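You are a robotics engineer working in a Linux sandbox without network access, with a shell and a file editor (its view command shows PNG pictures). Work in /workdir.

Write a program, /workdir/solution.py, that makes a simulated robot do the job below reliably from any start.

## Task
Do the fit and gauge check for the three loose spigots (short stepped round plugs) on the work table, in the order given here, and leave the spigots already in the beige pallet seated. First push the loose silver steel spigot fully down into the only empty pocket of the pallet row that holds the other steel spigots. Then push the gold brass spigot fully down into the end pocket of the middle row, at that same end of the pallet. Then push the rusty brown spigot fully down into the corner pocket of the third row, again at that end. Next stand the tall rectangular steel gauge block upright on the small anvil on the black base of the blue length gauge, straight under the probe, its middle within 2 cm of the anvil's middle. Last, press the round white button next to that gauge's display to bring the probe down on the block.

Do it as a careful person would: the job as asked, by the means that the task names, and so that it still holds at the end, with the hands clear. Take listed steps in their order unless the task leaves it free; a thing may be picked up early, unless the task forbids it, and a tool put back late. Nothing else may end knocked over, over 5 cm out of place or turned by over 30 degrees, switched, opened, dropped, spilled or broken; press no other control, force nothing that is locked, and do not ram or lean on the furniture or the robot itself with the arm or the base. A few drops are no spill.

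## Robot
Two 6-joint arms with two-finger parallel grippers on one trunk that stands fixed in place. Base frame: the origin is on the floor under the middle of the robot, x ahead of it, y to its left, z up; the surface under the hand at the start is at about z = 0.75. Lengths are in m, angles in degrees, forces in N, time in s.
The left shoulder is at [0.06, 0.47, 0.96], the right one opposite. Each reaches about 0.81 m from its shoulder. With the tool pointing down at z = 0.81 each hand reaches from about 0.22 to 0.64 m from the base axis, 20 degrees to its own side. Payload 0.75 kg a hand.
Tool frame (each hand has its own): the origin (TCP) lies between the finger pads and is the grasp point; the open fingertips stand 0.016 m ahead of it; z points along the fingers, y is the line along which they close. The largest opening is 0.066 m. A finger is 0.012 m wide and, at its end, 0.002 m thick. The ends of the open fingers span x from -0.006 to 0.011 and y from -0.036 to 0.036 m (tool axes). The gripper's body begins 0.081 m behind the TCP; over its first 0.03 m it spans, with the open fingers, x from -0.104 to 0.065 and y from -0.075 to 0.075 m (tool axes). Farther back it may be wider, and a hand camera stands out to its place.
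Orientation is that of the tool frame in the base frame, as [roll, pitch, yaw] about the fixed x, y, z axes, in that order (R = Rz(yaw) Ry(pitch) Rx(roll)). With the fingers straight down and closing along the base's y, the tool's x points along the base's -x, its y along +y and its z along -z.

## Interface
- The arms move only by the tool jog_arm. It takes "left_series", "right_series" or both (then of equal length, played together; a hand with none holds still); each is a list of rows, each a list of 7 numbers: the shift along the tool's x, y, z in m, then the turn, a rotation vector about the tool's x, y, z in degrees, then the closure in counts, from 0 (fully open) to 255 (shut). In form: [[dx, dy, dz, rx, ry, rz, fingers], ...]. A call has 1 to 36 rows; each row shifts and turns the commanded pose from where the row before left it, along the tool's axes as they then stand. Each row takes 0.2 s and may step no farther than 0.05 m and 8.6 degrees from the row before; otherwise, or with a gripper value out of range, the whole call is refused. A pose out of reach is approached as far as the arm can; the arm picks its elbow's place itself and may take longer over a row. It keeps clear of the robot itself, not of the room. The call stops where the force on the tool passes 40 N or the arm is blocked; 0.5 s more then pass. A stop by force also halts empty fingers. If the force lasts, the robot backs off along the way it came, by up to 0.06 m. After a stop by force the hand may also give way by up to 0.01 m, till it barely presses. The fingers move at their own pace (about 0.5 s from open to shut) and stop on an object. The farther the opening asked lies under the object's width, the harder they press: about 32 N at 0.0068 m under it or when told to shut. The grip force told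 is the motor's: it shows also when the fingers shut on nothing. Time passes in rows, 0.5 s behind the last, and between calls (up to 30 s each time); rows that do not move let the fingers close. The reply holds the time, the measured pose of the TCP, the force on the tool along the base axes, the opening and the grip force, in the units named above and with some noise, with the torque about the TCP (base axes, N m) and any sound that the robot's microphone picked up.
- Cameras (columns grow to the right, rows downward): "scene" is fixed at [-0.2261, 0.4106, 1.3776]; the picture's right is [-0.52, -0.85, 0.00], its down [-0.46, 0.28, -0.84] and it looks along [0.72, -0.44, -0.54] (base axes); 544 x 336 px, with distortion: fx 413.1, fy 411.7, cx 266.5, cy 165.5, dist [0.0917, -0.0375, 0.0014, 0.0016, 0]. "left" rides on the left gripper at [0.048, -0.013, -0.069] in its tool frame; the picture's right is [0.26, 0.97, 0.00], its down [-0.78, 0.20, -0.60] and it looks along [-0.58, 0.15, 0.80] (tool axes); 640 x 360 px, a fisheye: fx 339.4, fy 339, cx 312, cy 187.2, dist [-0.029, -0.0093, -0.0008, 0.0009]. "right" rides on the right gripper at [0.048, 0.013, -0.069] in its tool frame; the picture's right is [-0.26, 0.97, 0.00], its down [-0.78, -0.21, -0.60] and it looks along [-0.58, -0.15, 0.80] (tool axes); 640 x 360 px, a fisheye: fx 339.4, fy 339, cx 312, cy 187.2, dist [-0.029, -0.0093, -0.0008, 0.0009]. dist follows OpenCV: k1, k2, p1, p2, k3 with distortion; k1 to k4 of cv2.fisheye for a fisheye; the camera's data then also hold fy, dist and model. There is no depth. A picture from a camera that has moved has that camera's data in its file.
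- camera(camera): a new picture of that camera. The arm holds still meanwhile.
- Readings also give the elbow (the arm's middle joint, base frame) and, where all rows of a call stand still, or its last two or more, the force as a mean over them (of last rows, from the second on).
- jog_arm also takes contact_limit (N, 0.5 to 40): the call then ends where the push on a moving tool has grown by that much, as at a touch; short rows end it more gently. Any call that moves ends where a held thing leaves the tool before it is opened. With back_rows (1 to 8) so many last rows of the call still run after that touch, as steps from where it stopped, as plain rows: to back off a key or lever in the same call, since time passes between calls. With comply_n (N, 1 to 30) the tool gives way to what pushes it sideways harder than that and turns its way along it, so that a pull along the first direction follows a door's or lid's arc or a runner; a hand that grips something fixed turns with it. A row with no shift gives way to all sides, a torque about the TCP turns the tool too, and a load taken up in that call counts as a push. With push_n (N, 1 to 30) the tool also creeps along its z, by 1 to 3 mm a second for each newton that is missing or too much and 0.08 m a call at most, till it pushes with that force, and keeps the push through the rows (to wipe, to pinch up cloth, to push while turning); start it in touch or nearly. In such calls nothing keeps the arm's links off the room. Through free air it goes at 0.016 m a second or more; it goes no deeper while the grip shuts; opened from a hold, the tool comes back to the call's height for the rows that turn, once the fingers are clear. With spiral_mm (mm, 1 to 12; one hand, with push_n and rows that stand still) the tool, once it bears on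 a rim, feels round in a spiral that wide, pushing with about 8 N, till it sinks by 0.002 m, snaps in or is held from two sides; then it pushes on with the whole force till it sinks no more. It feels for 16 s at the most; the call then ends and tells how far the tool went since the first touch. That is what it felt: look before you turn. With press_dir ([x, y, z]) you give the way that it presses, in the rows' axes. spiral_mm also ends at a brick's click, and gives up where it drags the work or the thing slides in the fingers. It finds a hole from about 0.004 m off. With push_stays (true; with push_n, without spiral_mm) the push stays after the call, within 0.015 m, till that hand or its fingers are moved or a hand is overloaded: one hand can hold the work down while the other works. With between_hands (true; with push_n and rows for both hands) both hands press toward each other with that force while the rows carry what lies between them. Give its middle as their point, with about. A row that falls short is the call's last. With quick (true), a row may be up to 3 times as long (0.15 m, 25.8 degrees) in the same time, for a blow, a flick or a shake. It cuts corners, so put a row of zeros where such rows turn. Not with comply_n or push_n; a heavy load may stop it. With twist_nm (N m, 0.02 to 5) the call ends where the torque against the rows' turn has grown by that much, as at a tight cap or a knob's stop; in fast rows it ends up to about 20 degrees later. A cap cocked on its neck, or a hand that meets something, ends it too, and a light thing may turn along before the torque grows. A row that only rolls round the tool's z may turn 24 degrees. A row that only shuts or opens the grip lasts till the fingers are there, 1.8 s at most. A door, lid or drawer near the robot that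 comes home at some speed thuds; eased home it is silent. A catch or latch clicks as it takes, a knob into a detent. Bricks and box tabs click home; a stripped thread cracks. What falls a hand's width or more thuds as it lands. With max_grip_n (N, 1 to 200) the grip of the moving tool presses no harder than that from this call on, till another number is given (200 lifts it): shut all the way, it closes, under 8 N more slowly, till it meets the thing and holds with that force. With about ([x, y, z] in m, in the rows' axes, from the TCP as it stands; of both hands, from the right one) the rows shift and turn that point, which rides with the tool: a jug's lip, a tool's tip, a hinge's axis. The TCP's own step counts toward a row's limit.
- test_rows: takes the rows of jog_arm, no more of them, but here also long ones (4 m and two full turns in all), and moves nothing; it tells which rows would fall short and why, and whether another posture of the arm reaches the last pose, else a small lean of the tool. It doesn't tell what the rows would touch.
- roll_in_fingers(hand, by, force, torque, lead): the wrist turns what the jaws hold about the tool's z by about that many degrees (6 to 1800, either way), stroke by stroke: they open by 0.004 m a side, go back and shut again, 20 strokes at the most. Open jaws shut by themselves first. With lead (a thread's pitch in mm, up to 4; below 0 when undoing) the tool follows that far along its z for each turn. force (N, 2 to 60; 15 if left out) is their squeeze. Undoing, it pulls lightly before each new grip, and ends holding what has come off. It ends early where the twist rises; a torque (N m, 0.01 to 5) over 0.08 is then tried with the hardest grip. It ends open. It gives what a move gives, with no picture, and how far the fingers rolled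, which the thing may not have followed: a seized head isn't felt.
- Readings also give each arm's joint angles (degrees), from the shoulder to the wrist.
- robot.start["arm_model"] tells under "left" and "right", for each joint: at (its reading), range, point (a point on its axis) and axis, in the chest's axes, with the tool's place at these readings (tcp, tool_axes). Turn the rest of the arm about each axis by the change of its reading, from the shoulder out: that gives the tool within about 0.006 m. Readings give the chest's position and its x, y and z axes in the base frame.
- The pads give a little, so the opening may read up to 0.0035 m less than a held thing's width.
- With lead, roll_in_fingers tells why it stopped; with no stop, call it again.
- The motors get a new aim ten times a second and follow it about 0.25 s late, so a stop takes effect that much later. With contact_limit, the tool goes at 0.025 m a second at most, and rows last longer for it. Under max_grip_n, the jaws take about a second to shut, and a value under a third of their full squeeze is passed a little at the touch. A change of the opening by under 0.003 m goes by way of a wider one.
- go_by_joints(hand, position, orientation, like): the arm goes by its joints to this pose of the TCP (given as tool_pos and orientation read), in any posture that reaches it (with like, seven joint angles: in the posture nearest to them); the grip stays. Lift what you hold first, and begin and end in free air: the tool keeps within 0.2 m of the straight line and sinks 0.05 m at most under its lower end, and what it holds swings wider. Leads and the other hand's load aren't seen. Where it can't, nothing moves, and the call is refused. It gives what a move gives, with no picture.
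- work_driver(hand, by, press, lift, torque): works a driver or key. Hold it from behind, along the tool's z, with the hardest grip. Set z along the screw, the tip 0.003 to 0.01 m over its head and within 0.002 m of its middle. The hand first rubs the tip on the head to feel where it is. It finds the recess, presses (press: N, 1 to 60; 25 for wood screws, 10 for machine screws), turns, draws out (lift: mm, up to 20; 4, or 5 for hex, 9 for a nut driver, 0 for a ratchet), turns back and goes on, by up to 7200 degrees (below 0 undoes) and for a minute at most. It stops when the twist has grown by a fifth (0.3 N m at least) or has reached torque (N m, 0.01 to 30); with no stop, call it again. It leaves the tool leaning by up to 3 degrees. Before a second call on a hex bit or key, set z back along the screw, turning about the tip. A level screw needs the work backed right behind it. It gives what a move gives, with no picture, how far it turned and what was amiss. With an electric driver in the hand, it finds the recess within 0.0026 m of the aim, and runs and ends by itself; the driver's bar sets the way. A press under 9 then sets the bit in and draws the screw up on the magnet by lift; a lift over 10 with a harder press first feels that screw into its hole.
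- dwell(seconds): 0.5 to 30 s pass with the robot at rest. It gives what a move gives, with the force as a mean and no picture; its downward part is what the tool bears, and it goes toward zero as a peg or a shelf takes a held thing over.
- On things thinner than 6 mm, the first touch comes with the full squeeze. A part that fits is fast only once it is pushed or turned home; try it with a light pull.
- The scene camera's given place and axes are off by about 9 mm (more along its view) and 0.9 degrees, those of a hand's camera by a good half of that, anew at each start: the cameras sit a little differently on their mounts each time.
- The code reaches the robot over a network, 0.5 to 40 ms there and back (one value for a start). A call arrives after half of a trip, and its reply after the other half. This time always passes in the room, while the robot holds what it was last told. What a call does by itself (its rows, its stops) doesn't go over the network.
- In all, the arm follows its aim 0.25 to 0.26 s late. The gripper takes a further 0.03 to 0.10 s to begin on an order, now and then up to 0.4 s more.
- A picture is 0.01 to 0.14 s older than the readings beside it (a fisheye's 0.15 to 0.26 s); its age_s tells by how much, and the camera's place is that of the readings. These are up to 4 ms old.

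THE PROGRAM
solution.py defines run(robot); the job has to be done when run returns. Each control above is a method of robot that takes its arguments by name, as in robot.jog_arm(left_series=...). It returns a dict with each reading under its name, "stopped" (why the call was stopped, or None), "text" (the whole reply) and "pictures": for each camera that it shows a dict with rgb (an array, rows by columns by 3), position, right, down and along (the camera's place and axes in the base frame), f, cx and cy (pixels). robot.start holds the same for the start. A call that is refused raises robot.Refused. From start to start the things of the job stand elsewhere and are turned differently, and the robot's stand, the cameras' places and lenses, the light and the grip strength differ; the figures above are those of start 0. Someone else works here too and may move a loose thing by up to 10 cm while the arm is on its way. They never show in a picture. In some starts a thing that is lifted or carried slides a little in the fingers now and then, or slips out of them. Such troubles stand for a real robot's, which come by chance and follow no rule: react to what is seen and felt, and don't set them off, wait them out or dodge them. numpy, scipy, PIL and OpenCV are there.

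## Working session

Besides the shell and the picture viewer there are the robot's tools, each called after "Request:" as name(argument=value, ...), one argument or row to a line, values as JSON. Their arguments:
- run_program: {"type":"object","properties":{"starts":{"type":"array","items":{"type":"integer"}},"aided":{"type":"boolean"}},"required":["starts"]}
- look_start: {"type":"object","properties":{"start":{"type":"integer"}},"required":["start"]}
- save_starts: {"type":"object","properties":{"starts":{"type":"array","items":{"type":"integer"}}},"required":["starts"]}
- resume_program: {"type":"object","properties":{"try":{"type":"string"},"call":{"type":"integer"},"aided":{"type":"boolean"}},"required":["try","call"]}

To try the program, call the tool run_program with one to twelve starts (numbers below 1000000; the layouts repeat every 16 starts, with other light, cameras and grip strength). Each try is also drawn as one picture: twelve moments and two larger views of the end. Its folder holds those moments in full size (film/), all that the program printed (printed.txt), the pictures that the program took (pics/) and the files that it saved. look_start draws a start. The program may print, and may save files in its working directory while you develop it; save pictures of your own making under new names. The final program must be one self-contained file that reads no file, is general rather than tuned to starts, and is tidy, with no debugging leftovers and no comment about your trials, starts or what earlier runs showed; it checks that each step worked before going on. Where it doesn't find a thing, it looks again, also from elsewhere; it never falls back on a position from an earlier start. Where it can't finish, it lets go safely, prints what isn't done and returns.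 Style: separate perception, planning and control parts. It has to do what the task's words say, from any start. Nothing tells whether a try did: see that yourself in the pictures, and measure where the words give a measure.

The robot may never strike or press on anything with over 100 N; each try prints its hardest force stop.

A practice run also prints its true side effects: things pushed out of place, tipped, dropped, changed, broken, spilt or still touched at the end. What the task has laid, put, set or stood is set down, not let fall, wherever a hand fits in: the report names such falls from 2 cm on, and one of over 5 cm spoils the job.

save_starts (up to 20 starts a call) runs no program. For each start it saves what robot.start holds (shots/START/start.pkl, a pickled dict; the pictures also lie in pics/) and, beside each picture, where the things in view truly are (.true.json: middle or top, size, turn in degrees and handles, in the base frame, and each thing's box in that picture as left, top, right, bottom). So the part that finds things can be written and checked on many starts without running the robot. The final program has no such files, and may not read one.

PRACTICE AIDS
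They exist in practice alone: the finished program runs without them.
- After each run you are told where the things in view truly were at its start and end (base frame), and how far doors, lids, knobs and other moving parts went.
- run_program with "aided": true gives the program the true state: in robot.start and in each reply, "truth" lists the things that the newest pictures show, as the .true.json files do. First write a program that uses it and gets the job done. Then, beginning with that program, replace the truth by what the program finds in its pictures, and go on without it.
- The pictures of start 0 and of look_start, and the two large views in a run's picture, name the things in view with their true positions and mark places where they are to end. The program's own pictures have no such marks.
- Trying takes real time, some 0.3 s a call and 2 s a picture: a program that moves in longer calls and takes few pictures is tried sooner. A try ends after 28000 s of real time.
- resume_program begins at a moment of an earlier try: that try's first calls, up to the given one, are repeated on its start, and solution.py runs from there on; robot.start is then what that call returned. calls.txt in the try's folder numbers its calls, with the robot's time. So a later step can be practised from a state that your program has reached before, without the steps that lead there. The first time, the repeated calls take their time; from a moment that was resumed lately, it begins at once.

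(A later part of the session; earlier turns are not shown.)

```bash
cd /workdir && cat src/b_perception.py
```

```text
# ======================================================================================
# Perception
# ======================================================================================
# An outline is an array with one row for each edge point: its place (3), its tangent (3)
# and its polarity: +1 where the side left of the tangent is the brighter one, -1 where
# it is the darker one, 0 where either may be.

Fit = namedtuple("Fit", "pose cov score seen")


def line_edge(a, b, step, polarity=0):
    a, b = np.array(a, float), np.array(b, float)
    count = max(2, round(np.linalg.norm(b - a) / step))
    along = (np.arange(count)[:, None] + 0.5) / count
    return np.c_[a + along * (b - a), np.tile(unit(b - a), (count, 1)), np.full(count, polarity)]


def circle_edge(centre, radius, count, polarity=0):
    angle = np.arange(count) * 2 * np.pi / count
    c, s, zero = np.cos(angle), np.sin(angle), np.zeros(count)
    return np.c_[centre + radius * np.c_[c, s, zero], -s, c, zero, zero + polarity]


def rectangle_edge(centre, half, z, step, polarity=0, corner=0.0):
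    """The straight parts of a level rectangle with rounded corners, anticlockwise."""
    a, b, c = half[0], half[1], corner
    sides = [(a, c - b, a, b - c), (a - c, b, c - a, b), (-a, b - c, -a, c - b), (c - a, -b, a - c, -b)]
    x, y = centre
    return np.vstack([line_edge((x + s[0], y + s[1], z), (x + s[2], y + s[3], z), step, polarity)
                      for s in sides])


def pallet_edges():
    edges = [rectangle_edge((0, 0), PALLET_HALF, PALLET_TOP, 0.007, 1, 0.004)]
    for pocket in itertools.product(POCKET_ROWS, POCKET_COLUMNS):
        edges.append(rectangle_edge(pocket, (POCKET_HALF,) * 2, PALLET_TOP, 0.005, -1, 0.005))
    edges = np.vstack(edges)
    to_column = np.abs(edges[:, 1, None] - POCKET_COLUMNS).min(1)
    return edges[(edges[:, 0] < POCKET_ROWS[2] + 0.02) | (to_column > 0.016)]


PALLET_EDGES = pallet_edges()
GAUGE_EDGES = np.vstack([rectangle_edge(DISPLAY_CENTRE, DISPLAY_HALF, PANEL_TOP, 0.003, 1, 0.001),
                         circle_edge(BUTTON, BUTTON_RADIUS, 28, 1)])


def pallet_outline(eye):
    return PALLET_EDGES


def gauge_outline(eye):
    return GAUGE_EDGES


def spigot_outline(eye):
    """The edges of a spigot that an eye, given in the spigot's frame, can see."""
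    distance, bearing = np.hypot(eye[0], eye[1]), np.arctan2(eye[1], eye[0])

    def rim(radius, z, count, open_to_eye):
        edge = circle_edge(z * UP, radius, count)
        return edge if open_to_eye else edge[edge[:, :2] @ eye[:2] > 1.1 * radius ** 2]

    flange = rim(FLANGE_RADIUS, FLANGE_HEIGHT, 36, eye[2] > FLANGE_HEIGHT)
    if eye[2] > FLANGE_HEIGHT:
        reach = min(1.0, (SPIGOT_HEIGHT - FLANGE_HEIGHT) / (eye[2] - FLANGE_HEIGHT))
        sight = flange[:, :2] + np.linspace(0, reach, 8)[:, None, None] * (eye[:2] - flange[:, :2])
        flange = flange[np.linalg.norm(sight, axis=2).min(0) > BOSS_RADIUS + 0.001]
    edges = [rim(TOP_RADIUS, SPIGOT_HEIGHT, 36, eye[2] > SPIGOT_HEIGHT), flange,
             rim(FLANGE_RADIUS, 0.0, 24, eye[2] < 0)]
    if distance > 2 * BOSS_RADIUS:
        for side in (-1, 1):
            foot = turn_z(bearing + side * np.arccos(BOSS_RADIUS / distance))[:, 0] * BOSS_RADIUS
            edges.append(line_edge(foot + 0.008 * UP, foot + 0.028 * UP, 0.004))
    edges = np.vstack(edges)
    if eye[2] < 0:
        sight = edges[:, :2] + (eye[:2] - edges[:, :2]) * edges[:, 2:3] / (edges[:, 2:3] - eye[2])
        edges = edges[np.linalg.norm(sight, axis=1) > FLANGE_RADIUS - 1e-6]
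    return edges


def block_outline(eye):
    """The edges of the gauge block that an eye, given in the block's frame, can see."""
    half = BLOCK_SIZE / 2
    middle = half[2] * UP
    edges = []
    for axis, signs in itertools.product(range(3), itertools.product((-1, 1), repeat=2)):
        others = [k for k in range(3) if k != axis]
        if any(sign * (eye - middle)[k] > half[k] + 0.004 for k, sign in zip(others, signs)):
            centre, along = middle.copy(), np.eye(3)[axis] * (half[axis] - 0.002)
            centre[others] += half[others] * signs
            edges.append(line_edge(centre - along, centre + along, 0.005 if axis == 2 else 0.003))
    if eye[2] > BLOCK_SIZE[2] + 0.02:
        edges.append(rectangle_edge((0, 0), LABEL_HALF, BLOCK_SIZE[2], 0.003, 0, 0.0005))
    return np.vstack(edges)


def outline_of(name):
    return block_outline if name == BLOCK else spigot_outline


def finger_point(gap, side, across, outer, back):
    """A point of a finger in the tool frame: `back` behind its tip, on the camera's side
    (across 1) or the far one (across -1), on its inner (outer 0) or outer face (outer 1)."""
    x = across * (0.0049 + (0.197 if across > 0 else 0.371) * back)
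    y = gap / 2 + (0.0021 + 0.446 * back if outer else 0.105 * back - 0.0002)
    return FINGERTIP + [x, side * y, -back]


def finger_edges(gap):
    """The fingers' silhouette as the hand's camera sees it, in the tool frame."""
    edges = []
    for side in (-1, 1):
        for a, b, step in (((1, 1, 0.028), (1, 1, 0.002), 0.002), ((0.7, 0, 0), (-0.7, 0, 0), 0.0007),
                           ((-1, 0, 0.002), (-1, 0, 0.040), 0.002)):
            edges.append(line_edge(finger_point(gap, side, *a), finger_point(gap, side, *b), step, -side))
    return np.vstack(edges)


def edge_field(image):
    """For each pixel the direction of the brightness gradient (2) and the doubled direction of
    the colour gradient (2), as vectors that shrink to nothing where the edge is faint."""
    level = image.mean(2, keepdims=True) + 40
    gx, gy = (cv2.Sobel(image, cv2.CV_32F, *order) / (8 * level) for order in ((1, 0), (0, 1)))
    faint = 0.022 ** 2
    bx, by = gx.mean(2), gy.mean(2)
    signed = np.sqrt(bx * bx + by * by + faint)
    xx, yy, xy = (gx * gx).mean(2), (gy * gy).mean(2), (gx * gy).mean(2)
    unsigned = xx + yy + faint
    return np.dstack([bx / signed, by / signed, (xx - yy) / unsigned, 2 * xy / unsigned])


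def expected_field(normals, polarity):
    """What edge_field holds on perfect edges with these normals."""
    x, y = normals.T
    free = polarity == 0
    return np.c_[x * polarity, y * polarity, (x * x - y * y) * free, 2 * x * y * free]


def sample(image, uv):
    grid = np.asarray(uv, np.float32).reshape(-1, uv.shape[-2], 2)
    values = cv2.remap(image, grid, None, cv2.INTER_LINEAR, borderMode=cv2.BORDER_REPLICATE)
    return values.reshape(uv.shape[:-1] + image.shape[2:])


class View:
    """A picture with its lens, its camera's pose and a mask of the pixels that show the room."""

    def __init__(self, picture):
        self.rgb = cv2.GaussianBlur(np.asarray(picture["rgb"], np.float32), (0, 0), 0.7)
        self.field = edge_field(self.rgb)
        u, _, vt = np.linalg.svd(np.array([picture[k] for k in ("right", "down", "along")], float).T)
        self.pose = Pose(picture["position"], u @ vt)
        self.focal = np.array([picture["f"], picture.get("fy", picture["f"])], float)
        self.centre = np.array([picture["cx"], picture["cy"]], float)
        self.dist = np.r_[picture.get("dist", []), np.zeros(5)]
        self.fisheye = picture.get("model") == "fisheye"
        self.free = np.zeros(self.rgb.shape[:2], np.float32)
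        self.free[3:-3, 3:-3] = 1

    def pixels(self, points):
        """Pixels of points that are given in the camera's frame."""
        k, xy, z = self.dist, points[..., :2], points[..., 2:]
        off_axis = np.linalg.norm(xy, axis=-1, keepdims=True) + 1e-12
        angle = np.arctan2(off_axis, z)
        if self.fisheye:
            a2 = np.minimum(angle, 1.4) ** 2
            flat = xy / off_axis * angle * (1 + a2 * (k[0] + a2 * (k[1] + a2 * (k[2] + a2 * k[3]))))
        else:
            flat = xy / off_axis * np.tan(np.minimum(angle, 1.4))
            r2 = np.minimum((flat ** 2).sum(-1, keepdims=True), 1.5)
            skew = k[[3, 2]]
            flat = flat * (1 + r2 * (k[0] + r2 * (k[1] + r2 * k[4])) + 2 * (flat @ skew)[..., None]) + r2 * skew
        return flat * self.focal + self.centre

    def project(self, points):
        return self.pixels(self.pose.local(points))

    def scale(self, point):
        """Pixels per metre at a point."""
        return self.focal[0] / np.linalg.norm(point - self.pose.p)

    def shows(self, points):
        return sample(self.free, self.project(np.atleast_2d(points))) > 0.99

    def hide(self, points, margin):
        """Masks the convex hull of these points."""
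        hull = cv2.convexHull(np.round(np.clip(self.project(points), -2000, 2000)).astype(np.int32))
        cv2.fillConvexPoly(self.free, hull, 0)
        cv2.polylines(self.free, [hull], True, 0, 2 * margin + 1)

    def hide_fingers(self, tool, gap):
        for side in (-1, 1):
            for backs in ((0, 0.015, 0.032), (0.032, 0.045, 0.06, 0.075)):
                corners = itertools.product((-1, 1), (0, 1), backs)
                self.hide(tool([finger_point(gap, side, *corner) for corner in corners]), 5)

    def edge_pixels(self, pose, edges):
        """Pixels and picture normals (left of the tangent) of an outline at a pose."""
        uv = self.project(pose(edges[:, :3]))
        tangent = unit(self.project(pose(edges[:, :3] + 1e-4 * edges[:, 3:6])) - uv)
        return uv, np.c_[tangent[:, 1], -tangent[:, 0]]

    def plan(self, z, corner, shape, cell):
        """The picture laid onto the level plane at z, and its mask: columns run along x."""
        x, y = np.meshgrid(*((np.arange(2 * n) - 0.5) * cell / 2 + c for n, c in zip(shape, corner)))
        uv = self.project(np.dstack([x, y, np.full_like(x, z)]))
        image, free = (cv2.resize(sample(layer, uv), tuple(shape), interpolation=cv2.INTER_AREA)
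                       for layer in (self.rgb, self.free))
        return image, cv2.erode((free > 0.99).astype(np.float32), np.ones((3, 3)))


def nearest_edges(view, uv, normals, polarity, reach):
    """For each point the offset along its normal to the likeliest edge, and whether it has one."""
    steps = np.arange(-reach - 1.5, reach + 1.6, 0.5)
    track = uv[:, None] + steps[None, :, None] * normals[:, None]
    profile = sample(view.rgb, track)
    rise = profile[:, 4:] - profile[:, :-4]
    rise = np.where(polarity[:, None] == 0, np.sqrt((rise ** 2).mean(2)), polarity[:, None] * rise.mean(2))
    grey = profile.mean(2)
    contrast = np.maximum(rise, 0) / (grey[:, 2:-2] + 40)
    before, here, after = rise[:, :-2], rise[:, 1:-1], rise[:, 2:]
    offsets, contrast = steps[3:-3], contrast[:, 1:-1]
    usable = (here >= before) & (here > after) & (sample(view.free, track[:, 3:-3]) > 0.99)
    merit = usable * contrast / (contrast + 0.1) * np.exp(-0.5 * (offsets / reach) ** 2)
    best = np.arange(len(uv)), merit.argmax(1)
    bend = np.minimum(before[best] - 2 * here[best] + after[best], -1e-6)
    return offsets[best[1]] + 0.25 * (before[best] - after[best]) / bend, usable[best] & (contrast[best] > 0.025)


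def agreement(view, outline, pose):
    """How well the picture's edges follow an outline (1 at best), and the share of it in view."""
    edges = outline(pose.local(view.pose.p))
    uv, normals = view.edge_pixels(pose, edges)
    shown = sample(view.free, uv) > 0.99
    match = (sample(view.field, uv) * expected_field(normals, edges[:, 6])).sum(1)
    return float(match[shown].sum() / max(shown.sum(), 12)), float(shown.mean())


def fit_outline(view, outline, guess, cov, reaches):
    """Pulls an outline onto the picture's edges, searching ever fewer pixels away from it."""
    prior, pose = np.linalg.inv(cov), guess
    for reach in reaches:
        edges = outline(pose.local(view.pose.p))
        uv, normals = view.edge_pixels(pose, edges)
        offsets, found = nearest_edges(view, uv, normals, edges[:, 6], reach)
        found &= sample(view.free, uv) > 0.99
        target = (uv * normals).sum(1) + offsets
        noise = max(0.4, reach / 4)
        for _ in range(4):
            points = pose(edges[:, :3])
            nudged = points + 1e-5 * np.vstack([np.zeros(3), pose.R.T])[:, None]
            across = (view.project(nudged) * normals).sum(2)
            slope = (across[1:] - across[0]).T / 1e-5
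            jacobian = np.c_[slope, np.cross(edges[:, :3], slope)]
            error = target - across[0]
            weighted = jacobian.T * found / (noise * (1 + (error / noise) ** 2 / 2)) ** 2
            information = weighted @ jacobian + prior
            pose = pose.stepped(np.linalg.solve(information, weighted @ error + prior @ pose.step_to(guess)))
    return Fit(pose, np.linalg.inv(information), *agreement(view, outline, pose))


def search(view, edges, area, cell, yaws, count):
    """Poses within an area (two corners) at which level edges best match the view from above."""
    pad = int(np.linalg.norm(edges[:, :2], axis=1).max() / cell) + 2
    shape = np.ceil((np.array(area[1]) - area[0]) / cell).astype(int) + 2 * pad + 1
    image, free = view.plan(TABLE_Z + edges[:, 2].mean(), np.array(area[0]) - pad * cell, shape, cell)
    field = cv2.GaussianBlur(edge_field(cv2.GaussianBlur(image, (0, 0), 0.6)) * free[..., None], (0, 0), 0.6)
    scores = []
    for yaw in yaws:
        turn = turn_z(yaw).T
        column, row = np.round((edges[:, :3] @ turn)[:, :2] / cell).astype(int).T + pad
        pattern = np.zeros((2 * pad + 1, 2 * pad + 1, 4), np.float32)
        np.add.at(pattern, (row, column), expected_field(np.cross(UP, edges[:, 3:6] @ turn)[:, :2], edges[:, 6]))
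        scores.append(cv2.matchTemplate(field, pattern, cv2.TM_CCORR) / len(edges))
    best, which = np.max(scores, 0), np.argmax(scores, 0)
    rows, columns = np.nonzero((best == cv2.dilate(best, np.ones((7, 7)))) & (best > 0.06))
    order = np.argsort(-best[rows, columns])[:count]
    return [Pose.standing(area[0][0] + c * cell, area[0][1] + r * cell, yaws[which[r, c]])
            for r, c in zip(rows[order], columns[order])]


def around(point, radius):
    return np.asarray(point[:2]) - radius, np.asarray(point[:2]) + radius


def best_of(fits, least_score):
    good = [fit for fit in fits if fit.score >= least_score]
    return max(good, key=lambda fit: fit.score * np.sqrt(fit.seen), default=None)


def locate_pallet(view, area, yaws):
    """The pallet's best fit in an area, or None."""
    fits = [fit_outline(view, pallet_outline, guess, spread(0.01, 0.02, 0.08, 0.05), (12, 8, 5, 3, 2, 2))
            for guess in search(view, PALLET_EDGES, area, 0.004, yaws, 5)]
    return best_of([fit for fit in fits if fit.seen > 0.2], 0.8 if view.fisheye else 0.55)


def colour_at(view, points):
    """The median colour at those of these points that the view shows."""
    shown = view.shows(points)
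    if shown.sum() < 3:
        return np.ones(3)
    return np.median(sample(view.rgb, view.project(points[shown])), 0) + 1


def blueness(view, gauge):
    """How much bluer the gauge's panel is than its white button."""
    panel = colour_at(view, gauge(rectangle_edge((BUTTON[0], 0.002), (0.021, 0.054), PANEL_TOP, 0.005)[:, :3]))
    button = colour_at(view, gauge(circle_edge(BUTTON, 0.004, 8)[:, :3]))
    return np.log(panel[2] / panel[0]) - np.log(button[2] / button[0])


def locate_gauge(view, area, yaws):
    """The gauge's best fit in an area, or None."""
    middle = Pose(BUTTON * [1, 0, 0])
    edges = np.c_[middle.local(GAUGE_EDGES[:, :3]), GAUGE_EDGES[:, 3:]]
    guesses = [pose * middle.inverse() for pose in search(view, edges, area, 0.0025, yaws, 12)]
    fits = [fit_outline(view, gauge_outline, guess, spread(0.005, 0.01, 0.02, 0.05), (6, 4, 3, 2, 2))
            for guess in guesses if blueness(view, guess) > 0.05]
    return best_of([fit for fit in fits if fit.seen > 0.7], 0.8)


SPIGOT_TOP_EDGES = circle_edge(SPIGOT_HEIGHT * UP, TOP_RADIUS, 48)
BLOCK_TOP_EDGES = np.vstack([rectangle_edge((0, 0), BLOCK_SIZE / 2, BLOCK_SIZE[2], 0.002, 0, 0.001),
                             rectangle_edge((0, 0), LABEL_HALF, BLOCK_SIZE[2], 0.003)])


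def fit_part(view, name, guess, doubt=0.003, height_doubt=0.0005):
    """Fits a part near the guess. One that stands on either end is kept so."""
    reaches = np.clip(view.scale(guess.p) * doubt * np.array([1, 0.7, 0.5, 0.3, 0.2]), 1.5, 20)
    if np.sin(guess.lean) < 0.03:
        cov = spread(doubt, height_doubt, 0.003, 0.1 if name == BLOCK else 0.001)
    else:
        cov = spread(2 * doubt, 2 * doubt, 0.15, 0.1 if name == BLOCK else 0.001)
    return fit_outline(view, outline_of(name), guess, cov, reaches)


def sweep(view, name, poses, radius, step):
    """Shifts each of a part's poses, which lie close together, level to where its outline matches
    the picture best. Returns pairs of a score and a pose."""
    centre, steps = poses[0](part_height(name) / 2 * UP), np.arange(-radius, radius + step / 2, step)
    shifts = np.array(list(itertools.product(steps, steps, [0.0])))
    offsets = view.project(centre + shifts) - view.project(centre)
    field = cv2.GaussianBlur(view.field * view.free[..., None], (0, 0), 0.4 * step * view.scale(centre))
    matches = []
    for pose in poses:
        edges = outline_of(name)(pose.local(view.pose.p))
        uv, normals = view.edge_pixels(pose, edges)
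        samples = sample(field, uv + offsets[:, None]).reshape(len(shifts), -1)
        scores = samples @ expected_field(normals, edges[:, 6]).ravel() / len(edges)
        matches.append((scores.max(), pose.shifted(shifts[scores.argmax()])))
    return matches


def strongest(matches, count):
    return [pose for _, pose in sorted(matches, key=lambda match: -match[0])[:count]]


def refit(view, name, guess):
    """The best fit of a part within about a centimetre of the guess. A lying block's label may
    show that its top is the other end."""
    twists = np.arange(-12, 13, 4) * DEG if name == BLOCK else [0.0]
    matches = sweep(view, name, [guess * Pose(R=turn_z(twist)) for twist in twists], 0.012, 0.0015)
    fit = best_of([fit_part(view, name, pose, 0.003, 0.003) for pose in [guess] + strongest(matches, 2)], -1)
    if name == BLOCK and guess.lies:
        other_end = fit_part(view, name, fit.pose * Pose(BLOCK_SIZE[2] * UP, turn_y(np.pi)), 0.002)
        return other_end if other_end.score > fit.score + 0.06 else fit
    return fit


def spigot_kind(view, pose):
    """Names a spigot by the tint of its most coloured parts; most of the picture counts as grey."""
    body = pose(np.vstack([circle_edge(z * UP, r, 16)[:, :3] for z, r in
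                           ((0.03, 0.006), (0.03, 0.012), (0.02, 0.013), (0.012, 0.013), (0.004, 0.018))]))
    pixels = view.rgb[::6, ::6][view.free[::6, ::6] > 0.5] + 5
    colours = sample(view.rgb, view.project(body)) / np.median(pixels / pixels.mean(1, keepdims=True), 0)
    excess = (colours[:, :2] - colours[:, 2:]) / (colours.mean(1, keepdims=True) + 40)
    excess *= view.shows(body)[:, None]
    red, green = excess[excess[:, 0] >= np.percentile(excess[:, 0], 65)].mean(0)
    return SPIGOTS[0 if red < 0.18 else 1 if green > 0.49 * red else 2]


def locate_parts(view, area, is_open):
    """The upright parts in an area, by name. is_open tells where loose parts can stand."""
    fits = []
    for name, edges, yaws in ((SPIGOTS[0], SPIGOT_TOP_EDGES, [0.0]),
                              (BLOCK, BLOCK_TOP_EDGES, np.arange(0, 180, 6) * DEG)):
        guesses = [guess for guess in search(view, edges, area, 0.0015, yaws, 80) if is_open(guess.p)]
        fits += [(name, fit_part(view, name, guess)) for guess in guesses[:8]]
    parts, taken = {}, []
    for name, fit in sorted(fits, key=lambda entry: -entry[1].score):
        if fit.score < 0.4 or fit.seen < 0.6 or any(apart(fit.pose.p, p) < 0.03 for p in taken):
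            continue
        taken.append(fit.pose.p)
        name = name if name == BLOCK else spigot_kind(view, fit.pose)
        if fit.score > (0.4 if name == SPIGOTS[2] else 0.5):
            parts.setdefault(name, fit)
    return parts


def fallen_poses(name, on_table):
    """The ways in which a dropped part may rest on the origin: on the flat table, or on a fixture."""
    if name == BLOCK:
        turns = [turn_z(yaw * DEG) for yaw in range(0, 180, 10)]
        turns += [turn_z(yaw * DEG) @ turn_y(lean * DEG) @ turn_z(side * DEG) for yaw in range(0, 360, 10)
                  for lean in ((90,) if on_table else (15, 90)) for side in (0, 90)]
    else:
        leans = [(0, 1), (LYING_LEAN, 30)] + ([(np.pi, 1)] if on_table else [(15 * DEG, 8), (30 * DEG, 12)])
        turns = [turn_z(2 * np.pi * k / count) @ turn_y(lean) for lean, count in leans for k in range(count)]
    return [resting(name, turn, np.zeros(3)) for turn in turns]


def locate_fallen(view, name, spots, is_vacant):
    """The best fit of a part that rests in any way within 2 cm of one of these spots, or None."""
    poses, matches, fits = {flat: fallen_poses(name, flat) for flat in (False, True)}, [], []
    for spot in spots:
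        if view.shows(spot).all():
            found = sweep(view, name, [pose.shifted(spot) for pose in poses[spot[2] <= TABLE_Z]], 0.02, 0.0025)
            matches += sorted((match for match in found if is_vacant(match[1].p)), key=lambda match: -match[0])[:6]
    for guess in strongest(matches, 40):
        fit = fit_part(view, name, fit_part(view, name, guess, 0.003, 0.006).pose, 0.002, 0.003)
        if (fit.seen > 0.7 and abs(fit.pose.lean - guess.lean) < 12 * DEG and abs(fit.pose.p[2] - guess.p[2]) < 0.012
                and (name == BLOCK or spigot_kind(view, fit.pose) == name)):
            fits.append(fit)
    return best_of(fits, 0.5)


def pocket_evidence(view, pocket):
    """About 1 if a pocket shows the outline and the tint of a steel spigot, about 0.2 if it is
    empty; None if the view doesn't show it well."""
    if unit(view.pose.p - pocket.p)[2] < 0.55 or agreement(view, spigot_outline, pocket)[1] < 0.8:
        return None
    body = np.vstack([circle_edge(z * UP, r, 12)[:, :3] for z, r in
                      ((0.03, 0.005), (0.03, 0.01), (0.02, 0.008), (0.01, 0.008))])
    rim = rectangle_edge((0, 0), (0.029, 0.029), POCKET_DEPTH, 0.006)[:, :3]
    contrast = np.log(colour_at(view, pocket(body)) / colour_at(view, pocket(rim)))
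    return fit_part(view, SPIGOTS[0], pocket, 0.002).score + 6 * abs(contrast[2] - contrast[0])


def shows_length(view, gauge):
    """Whether the display's second digit differs from the zeros on either side of it; None if
    the digits can't be made out."""
    y, x = np.meshgrid(np.arange(0.031, 0.005, -0.0004), np.arange(0.0076, -0.0077, -0.0004))
    points = gauge(np.dstack([x + DISPLAY_CENTRE[0], y + DISPLAY_CENTRE[1], np.full_like(x, PANEL_TOP)]))
    if not view.shows(points.reshape(-1, 3)).all():
        return None
    digits = sample(view.rgb, view.project(points)).mean(2)
    likeness = cv2.matchTemplate(digits, digits[5:-5, 42:58], cv2.TM_CCOEFF_NORMED).max(0)
    first, second = likeness[5:12].max(), likeness[22:29].max()
    return None if first < 0.8 else bool(second < first - 0.1)


def is_bare(view, point, radius=0.035):
    """Whether the view shows nothing but plain table around a point."""
    image, free = view.plan(TABLE_Z, point[:2] - radius, (28, 28), radius / 14)
    usual = np.median(image, (0, 1))
    return bool(free.mean() > 0.97 and np.abs(image - usual).max() < 0.25 * (usual.mean() + 40))


def fit_held(view, name, tool, grip):
    """Fits a part in the fingers, where it may have slid down or swung about the pads."""
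    grip = clamped(name, grip)
    pads = Pose(tool(PAD), tool.R)
    part = pads.inverse() * tool * grip
    lever = np.block([[part.R.T, part.R.T @ np.cross(np.eye(3), part.p).T], [np.zeros((3, 3)), part.R.T]])
    cov = lever @ np.diag(np.square([0.003, 0.0007, 0.003, 0.02, 0.1, 0.02])) @ lever.T
    best = None
    for swing, slide in itertools.product((0, -0.25, 0.25, -0.5, 0.5), (0, 0.005, 0.01)):
        guess = (pads * Pose(R=turn_y(swing)) * part).shifted(-slide * UP)
        fit = fit_outline(view, outline_of(name), guess, cov, (12, 8, 5, 3, 2, 2))
        if best is None or fit.score > best.score + 0.03:
            best = fit
        if best.score > 0.7:
            break
    return best


def locate_fingers(view, tool, gap):
    edges = finger_edges(gap)
    return best_of([fit_outline(view, lambda eye: edges, tool.stepped(np.r_[shift, 0, 0, 0, 0]),
                                spread(0.005, 0.006, 0.01, 0.01), (30, 20, 14, 9, 6, 4, 3, 2))
                    for shift in ((0, 0), (0.005, 0), (-0.005, 0), (0, 0.005), (0, -0.005))], 0.8)
```

```bash
cd /workdir && cat src/c_estimation.py
```

```text
# ======================================================================================
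# Estimation
# ======================================================================================

Shot = namedtuple("Shot", "camera joints view")
WORK_AREA = ((0.15, -0.85), (0.95, 0.85))
PARTS_AREA = ((0.2, -0.7), (0.65, 0.7))
FIXTURES = {"pallet": (pallet_outline, locate_pallet), "gauge": (gauge_outline, locate_gauge)}
POCKETS = list(itertools.product(range(len(POCKET_ROWS)), range(len(POCKET_COLUMNS))))
ARM_DOUBT = np.r_[np.array([1, 1, 1, 3, 3, 3]) * DEG, 0.002, 0.002, 0.003]
ARM_DRIFT = np.r_[np.array([0.03, 0.03, 0.03, 0.08, 0.08, 0.08]) * DEG, 0.0002, 0.0002, 0.0002]
HAND_CAMERA_DOUBT = np.r_[0.004, 0.004, 0.006, [0.5 * DEG] * 3]
SCENE_CAMERA_DOUBT = np.r_[0.008, 0.008, 0.015, [1.0 * DEG] * 3]
PLACE_DOUBT = np.array([0.05, 0.05, 0.2])


class World:
    """Where things are. One Kalman filter holds the places of the pallet and the gauge together
    with the errors of each arm (six joints and its foot) and of each camera's mount."""

    def __init__(self, start):
        doubts = {"left arm": ARM_DOUBT, "right arm": ARM_DOUBT, "left": HAND_CAMERA_DOUBT,
                  "right": HAND_CAMERA_DOUBT, "scene": SCENE_CAMERA_DOUBT,
                  "pallet": PLACE_DOUBT, "gauge": PLACE_DOUBT}
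        ends = np.cumsum([len(doubt) for doubt in doubts.values()])
        self.slot = {key: np.arange(end - len(doubts[key]), end) for key, end in zip(doubts, ends)}
        self.state = np.zeros(ends[-1])
        self.cov = np.diag(np.concatenate(list(doubts.values())) ** 2)
        self.mounts = {camera: View(picture).pose for camera, picture in start["pictures"].items()}
        for hand in HANDS:
            self.mounts[hand] = tool_reading(start, hand).inverse() * self.mounts[hand]
        self.found = set()
        self.parts = {}
        self.confirmed = set()
        self.handled = set()
        self.home = set()
        self.lost = {}
        self.evidence = {}
        self.filled = set()

    def tool(self, hand, joints, state=None):
        """The tool's true pose at these joint readings."""
        error = (self.state if state is None else state)[self.slot[hand + " arm"]]
        return forward(hand, joints + error[:6]).shifted(error[6:])

    def readings_for(self, hand, tool):
        error = self.state[self.slot[hand + " arm"]]
        return backward(hand, tool.shifted(-error[6:])) - error[:6]

    def readings_with_point_at(self, hand, joints, point, goal):
        """Changes the first three of these readings so that a point of the tool lies at a goal."""
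        joints = joints.copy()
        for _ in range(3):
            slopes = point_slopes(hand, joints + self.state[self.slot[hand + " arm"]][:6], point)[:, :3]
            joints[:3] += np.linalg.solve(slopes, goal - self.tool(hand, joints)(point))
        return joints

    def place(self, thing, state=None):
        return Pose.standing(*(self.state if state is None else state)[self.slot[thing]])

    def at(self, goal):
        return self.place(goal.fixture) * goal.pose

    def pocket(self, row, column):
        return self.place("pallet") * Pose((POCKET_ROWS[row], POCKET_COLUMNS[column], POCKET_FLOOR))

    def camera(self, shot, state):
        mount = self.mounts[shot.camera].stepped(state[self.slot[shot.camera]])
        return mount if shot.joints is None else self.tool(shot.camera, shot.joints, state) * mount

    def expected(self, shot, thing, state):
        """A thing's pose in the camera's frame, and how that changes with the state."""
        def relative(x):
            pose = self.tool(shot.camera, shot.joints, x) if thing == "fingers" else self.place(thing, x)
            return self.camera(shot, x).inverse() * pose

        pose = relative(state)
        return pose, np.array([pose.step_to(relative(state + d)) for d in 1e-6 * np.eye(len(state))]).T / 1e-6

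    def learn(self, shot, thing, fit):
        seen, state = shot.view.pose.inverse() * fit.pose, self.state
        noise = 4 * fit.cov + (spread(0.0003, 0.0003, 0.006, 0.006) if thing == "fingers" else 0)
        for _ in range(3):
            pose, slope = self.expected(shot, thing, state)
            gain = self.cov @ slope.T @ np.linalg.inv(slope @ self.cov @ slope.T + noise)
            state = self.state + gain @ (pose.step_to(seen) + slope @ (state - self.state))
        keep = np.eye(len(state)) - gain @ slope
        self.state, self.cov = state, keep @ self.cov @ keep.T + gain @ noise @ gain.T
        shot.view.pose = self.camera(shot, state)

    def shot(self, camera, picture, joints=None):
        """Wraps a new picture and gives it its camera's true pose as far as that is known."""
        if camera in HANDS:
            slot = self.slot[camera + " arm"]
            self.cov[slot, slot] += ARM_DRIFT ** 2
        shot = Shot(camera, joints, View(picture))
        shot.view.pose = self.camera(shot, self.state)
        return shot

    def put(self, shot, thing, fit):
        """Takes up a fixture at a new place."""
        slot = self.slot[thing]
        self.state[slot] = fit.pose.p[0], fit.pose.p[1], fit.pose.yaw
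        self.cov[slot, :] = self.cov[:, slot] = 0
        self.cov[slot, slot] = PLACE_DOUBT ** 2
        self.found.add(thing)
        self.learn(shot, thing, fit)

    def discover(self, shot):
        """Searches a whole picture for the fixtures that haven't been found yet."""
        for thing, (_, locate) in FIXTURES.items():
            if thing not in self.found:
                fit = locate(shot.view, WORK_AREA, np.arange(-100, 101, 4) * DEG)
                if fit and fit.seen > 0.4:
                    self.put(shot, thing, fit)

    def track(self, shot):
        """Fits the known fixtures in a picture and learns from them. Returns those that it saw."""
        seen = []
        for thing, (outline, locate) in FIXTURES.items():
            view, place = shot.view, self.place(thing)
            share = agreement(view, outline, place)[1]
            if thing not in self.found or share < (0.04 if thing == "pallet" else 0.5):
                continue
            _, slope = self.expected(shot, thing, self.state)
            doubt = slope @ self.cov @ slope.T
            fit, moved = None, False
            if np.trace(doubt[3:, 3:]) < (1.5 * DEG) ** 2:
                fit = best_of([fit_outline(view, outline, place, 25 * doubt, (10, 6, 4, 3, 2, 2))],
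                              0.7 if view.fisheye else 0.55)
            if fit is None and share > 0.25:
                fit = locate(view, around(place.p, 0.12), place.yaw + np.arange(-16, 17, 4) * DEG)
                step = place.step_to(fit.pose) if fit else np.zeros(6)
                moved = step @ np.linalg.solve(doubt + spread(0.002, 0.002, 0.01, 0.01), step) > 40
            if fit and (not moved or fit.seen > 0.4):
                (self.put if moved else self.learn)(shot, thing, fit)
                seen.append(thing)
        return seen

    def is_open(self, point):
        """Whether a point lies on the open table, off the pallet and before the gauge's row."""
        return bool((np.abs(self.place("pallet").local(point)[:2]) > PALLET_HALF + 0.012).any()
                    and self.place("gauge").local(point)[0] < -0.135 and point[0] > 0.19)

    def is_vacant(self, point):
        """Whether no known part stands at a point."""
        poses = [*self.parts.values(), *(self.pocket(*pocket) for pocket in self.filled)]
        return all(apart(point, pose.p) > 0.025 for pose in poses)

    def has_fallen(self, name):
        """Whether a part is known to rest otherwise than upright on the table."""
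        return name in self.parts and (self.parts[name].lean > DEG or self.parts[name].p[2] > TABLE_Z + 0.008)

    def note_parts(self, view, area, held=None):
        """Updates the parts that stand on the table from a view. Returns the fits of those it shows."""
        names = [name for name in SPIGOTS + (BLOCK,) if name not in (held, *self.home) and not self.has_fallen(name)]
        fits = {name: fit for name, fit in locate_parts(view, area, self.is_open).items() if name in names}
        for name in names:
            pose = self.parts.get(name)
            if name in fits:
                if view.fisheye or not pose or apart(fits[name].pose.p, pose.p) > 0.02:
                    self.parts[name] = Pose.standing(*fits[name].pose.p[:2], fits[name].pose.yaw)
                if view.fisheye:
                    self.confirmed.add(name)
            elif pose and view.fisheye and (pose.p[:2] > area[0]).all() and (pose.p[:2] < area[1]).all():
                fit = refit(view, name, pose)
                if fit.seen > 0.95 and fit.score < 0.35:
                    self.forget(name)
        return fits

    def note_fallen(self, view, name, near):
        """Searches around a point for a part that was dropped: it may lie or lean, also on a fixture."""
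        grid = [np.array([near[0] + x, near[1] + y, TABLE_Z]) for x in np.arange(-3, 4) * 0.04
                for y in np.arange(-3, 4) * 0.04 if np.hypot(x, y) < 0.13]
        on_table = [[self.is_open(spot + corner) for corner in box_points((-0.02, -0.02, 0), (0.02, 0.02, 0), 1)]
                    for spot in grid]
        spots = ([spot for spot, corners in zip(grid, on_table) if any(corners)]
                 + [spot + 0.025 * UP for spot, corners in zip(grid, on_table) if not all(corners)])
        standing = self.parts.pop(name, None)
        fit = locate_fallen(view, name, spots, self.is_vacant)
        if fit:
            self.parts[name] = fit.pose if fit.pose.lean > 7 * DEG else Pose(fit.pose.p, turn_z(fit.pose.yaw))
            self.confirmed.add(name)
        elif standing:
            self.parts[name] = standing

    def confirm(self, view, name, goal):
        """Whether the view shows a part at the goal at which it was put."""
        place = self.at(goal)
        fit = refit(view, name, Pose(place.p, self.parts[name].R))
        if (fit.score < 0.45 or fit.seen < 0.5 or abs(fit.pose.p[2] - place.p[2]) > 0.006
                or apart(fit.pose.p, place.p) > (0.007 if goal.depth else 0.012)):
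            return False
        self.parts[name] = fit.pose if place.lies else Pose.standing(*fit.pose.p[:2], fit.pose.yaw, place.p[2])
        self.confirmed.add(name)
        return True

    def forget(self, name):
        if name in self.parts:
            self.lose(name, self.parts.pop(name).p)

    def lose(self, name, point):
        self.lost[name] = np.r_[point[:2], TABLE_Z]
        self.confirmed.discard(name)

    def likely_place(self, name):
        """Where a part is or last was, else among the other parts, else beside the pallet."""
        if name in self.parts or name in self.lost:
            return self.parts[name].p if name in self.parts else self.lost[name]
        sides = [self.place("pallet")((0, v, 0)) for v in (-0.32, 0.32)]
        return np.mean([pose.p for pose in self.parts.values()] or [min(sides, key=lambda p: abs(p[1]))], 0)

    def note_pockets(self, view):
        """Gathers evidence on which pockets hold a spigot."""
        for pocket in POCKETS:
            evidence = pocket_evidence(view, self.pocket(*pocket))
            if evidence is not None:
                self.evidence.setdefault(pocket, []).append(evidence)

    def fullness(self, pocket):
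        """Above zero if a pocket seems to hold a spigot, below zero if not, zero if it wasn't seen."""
        return float(np.clip(np.median(self.evidence.get(pocket, [0.5])) - 0.5, -0.3, 0.3))

    def steel_row(self):
        """The pockets of the outer row that holds the steel spigots, the emptiest one first."""
        rows = [[pocket for pocket in POCKETS if pocket[0] == row] for row in (0, len(POCKET_ROWS) - 1)]
        return sorted(max(rows, key=lambda row: sum(max(self.fullness(pocket), 0) for pocket in row)),
                      key=self.fullness)
```

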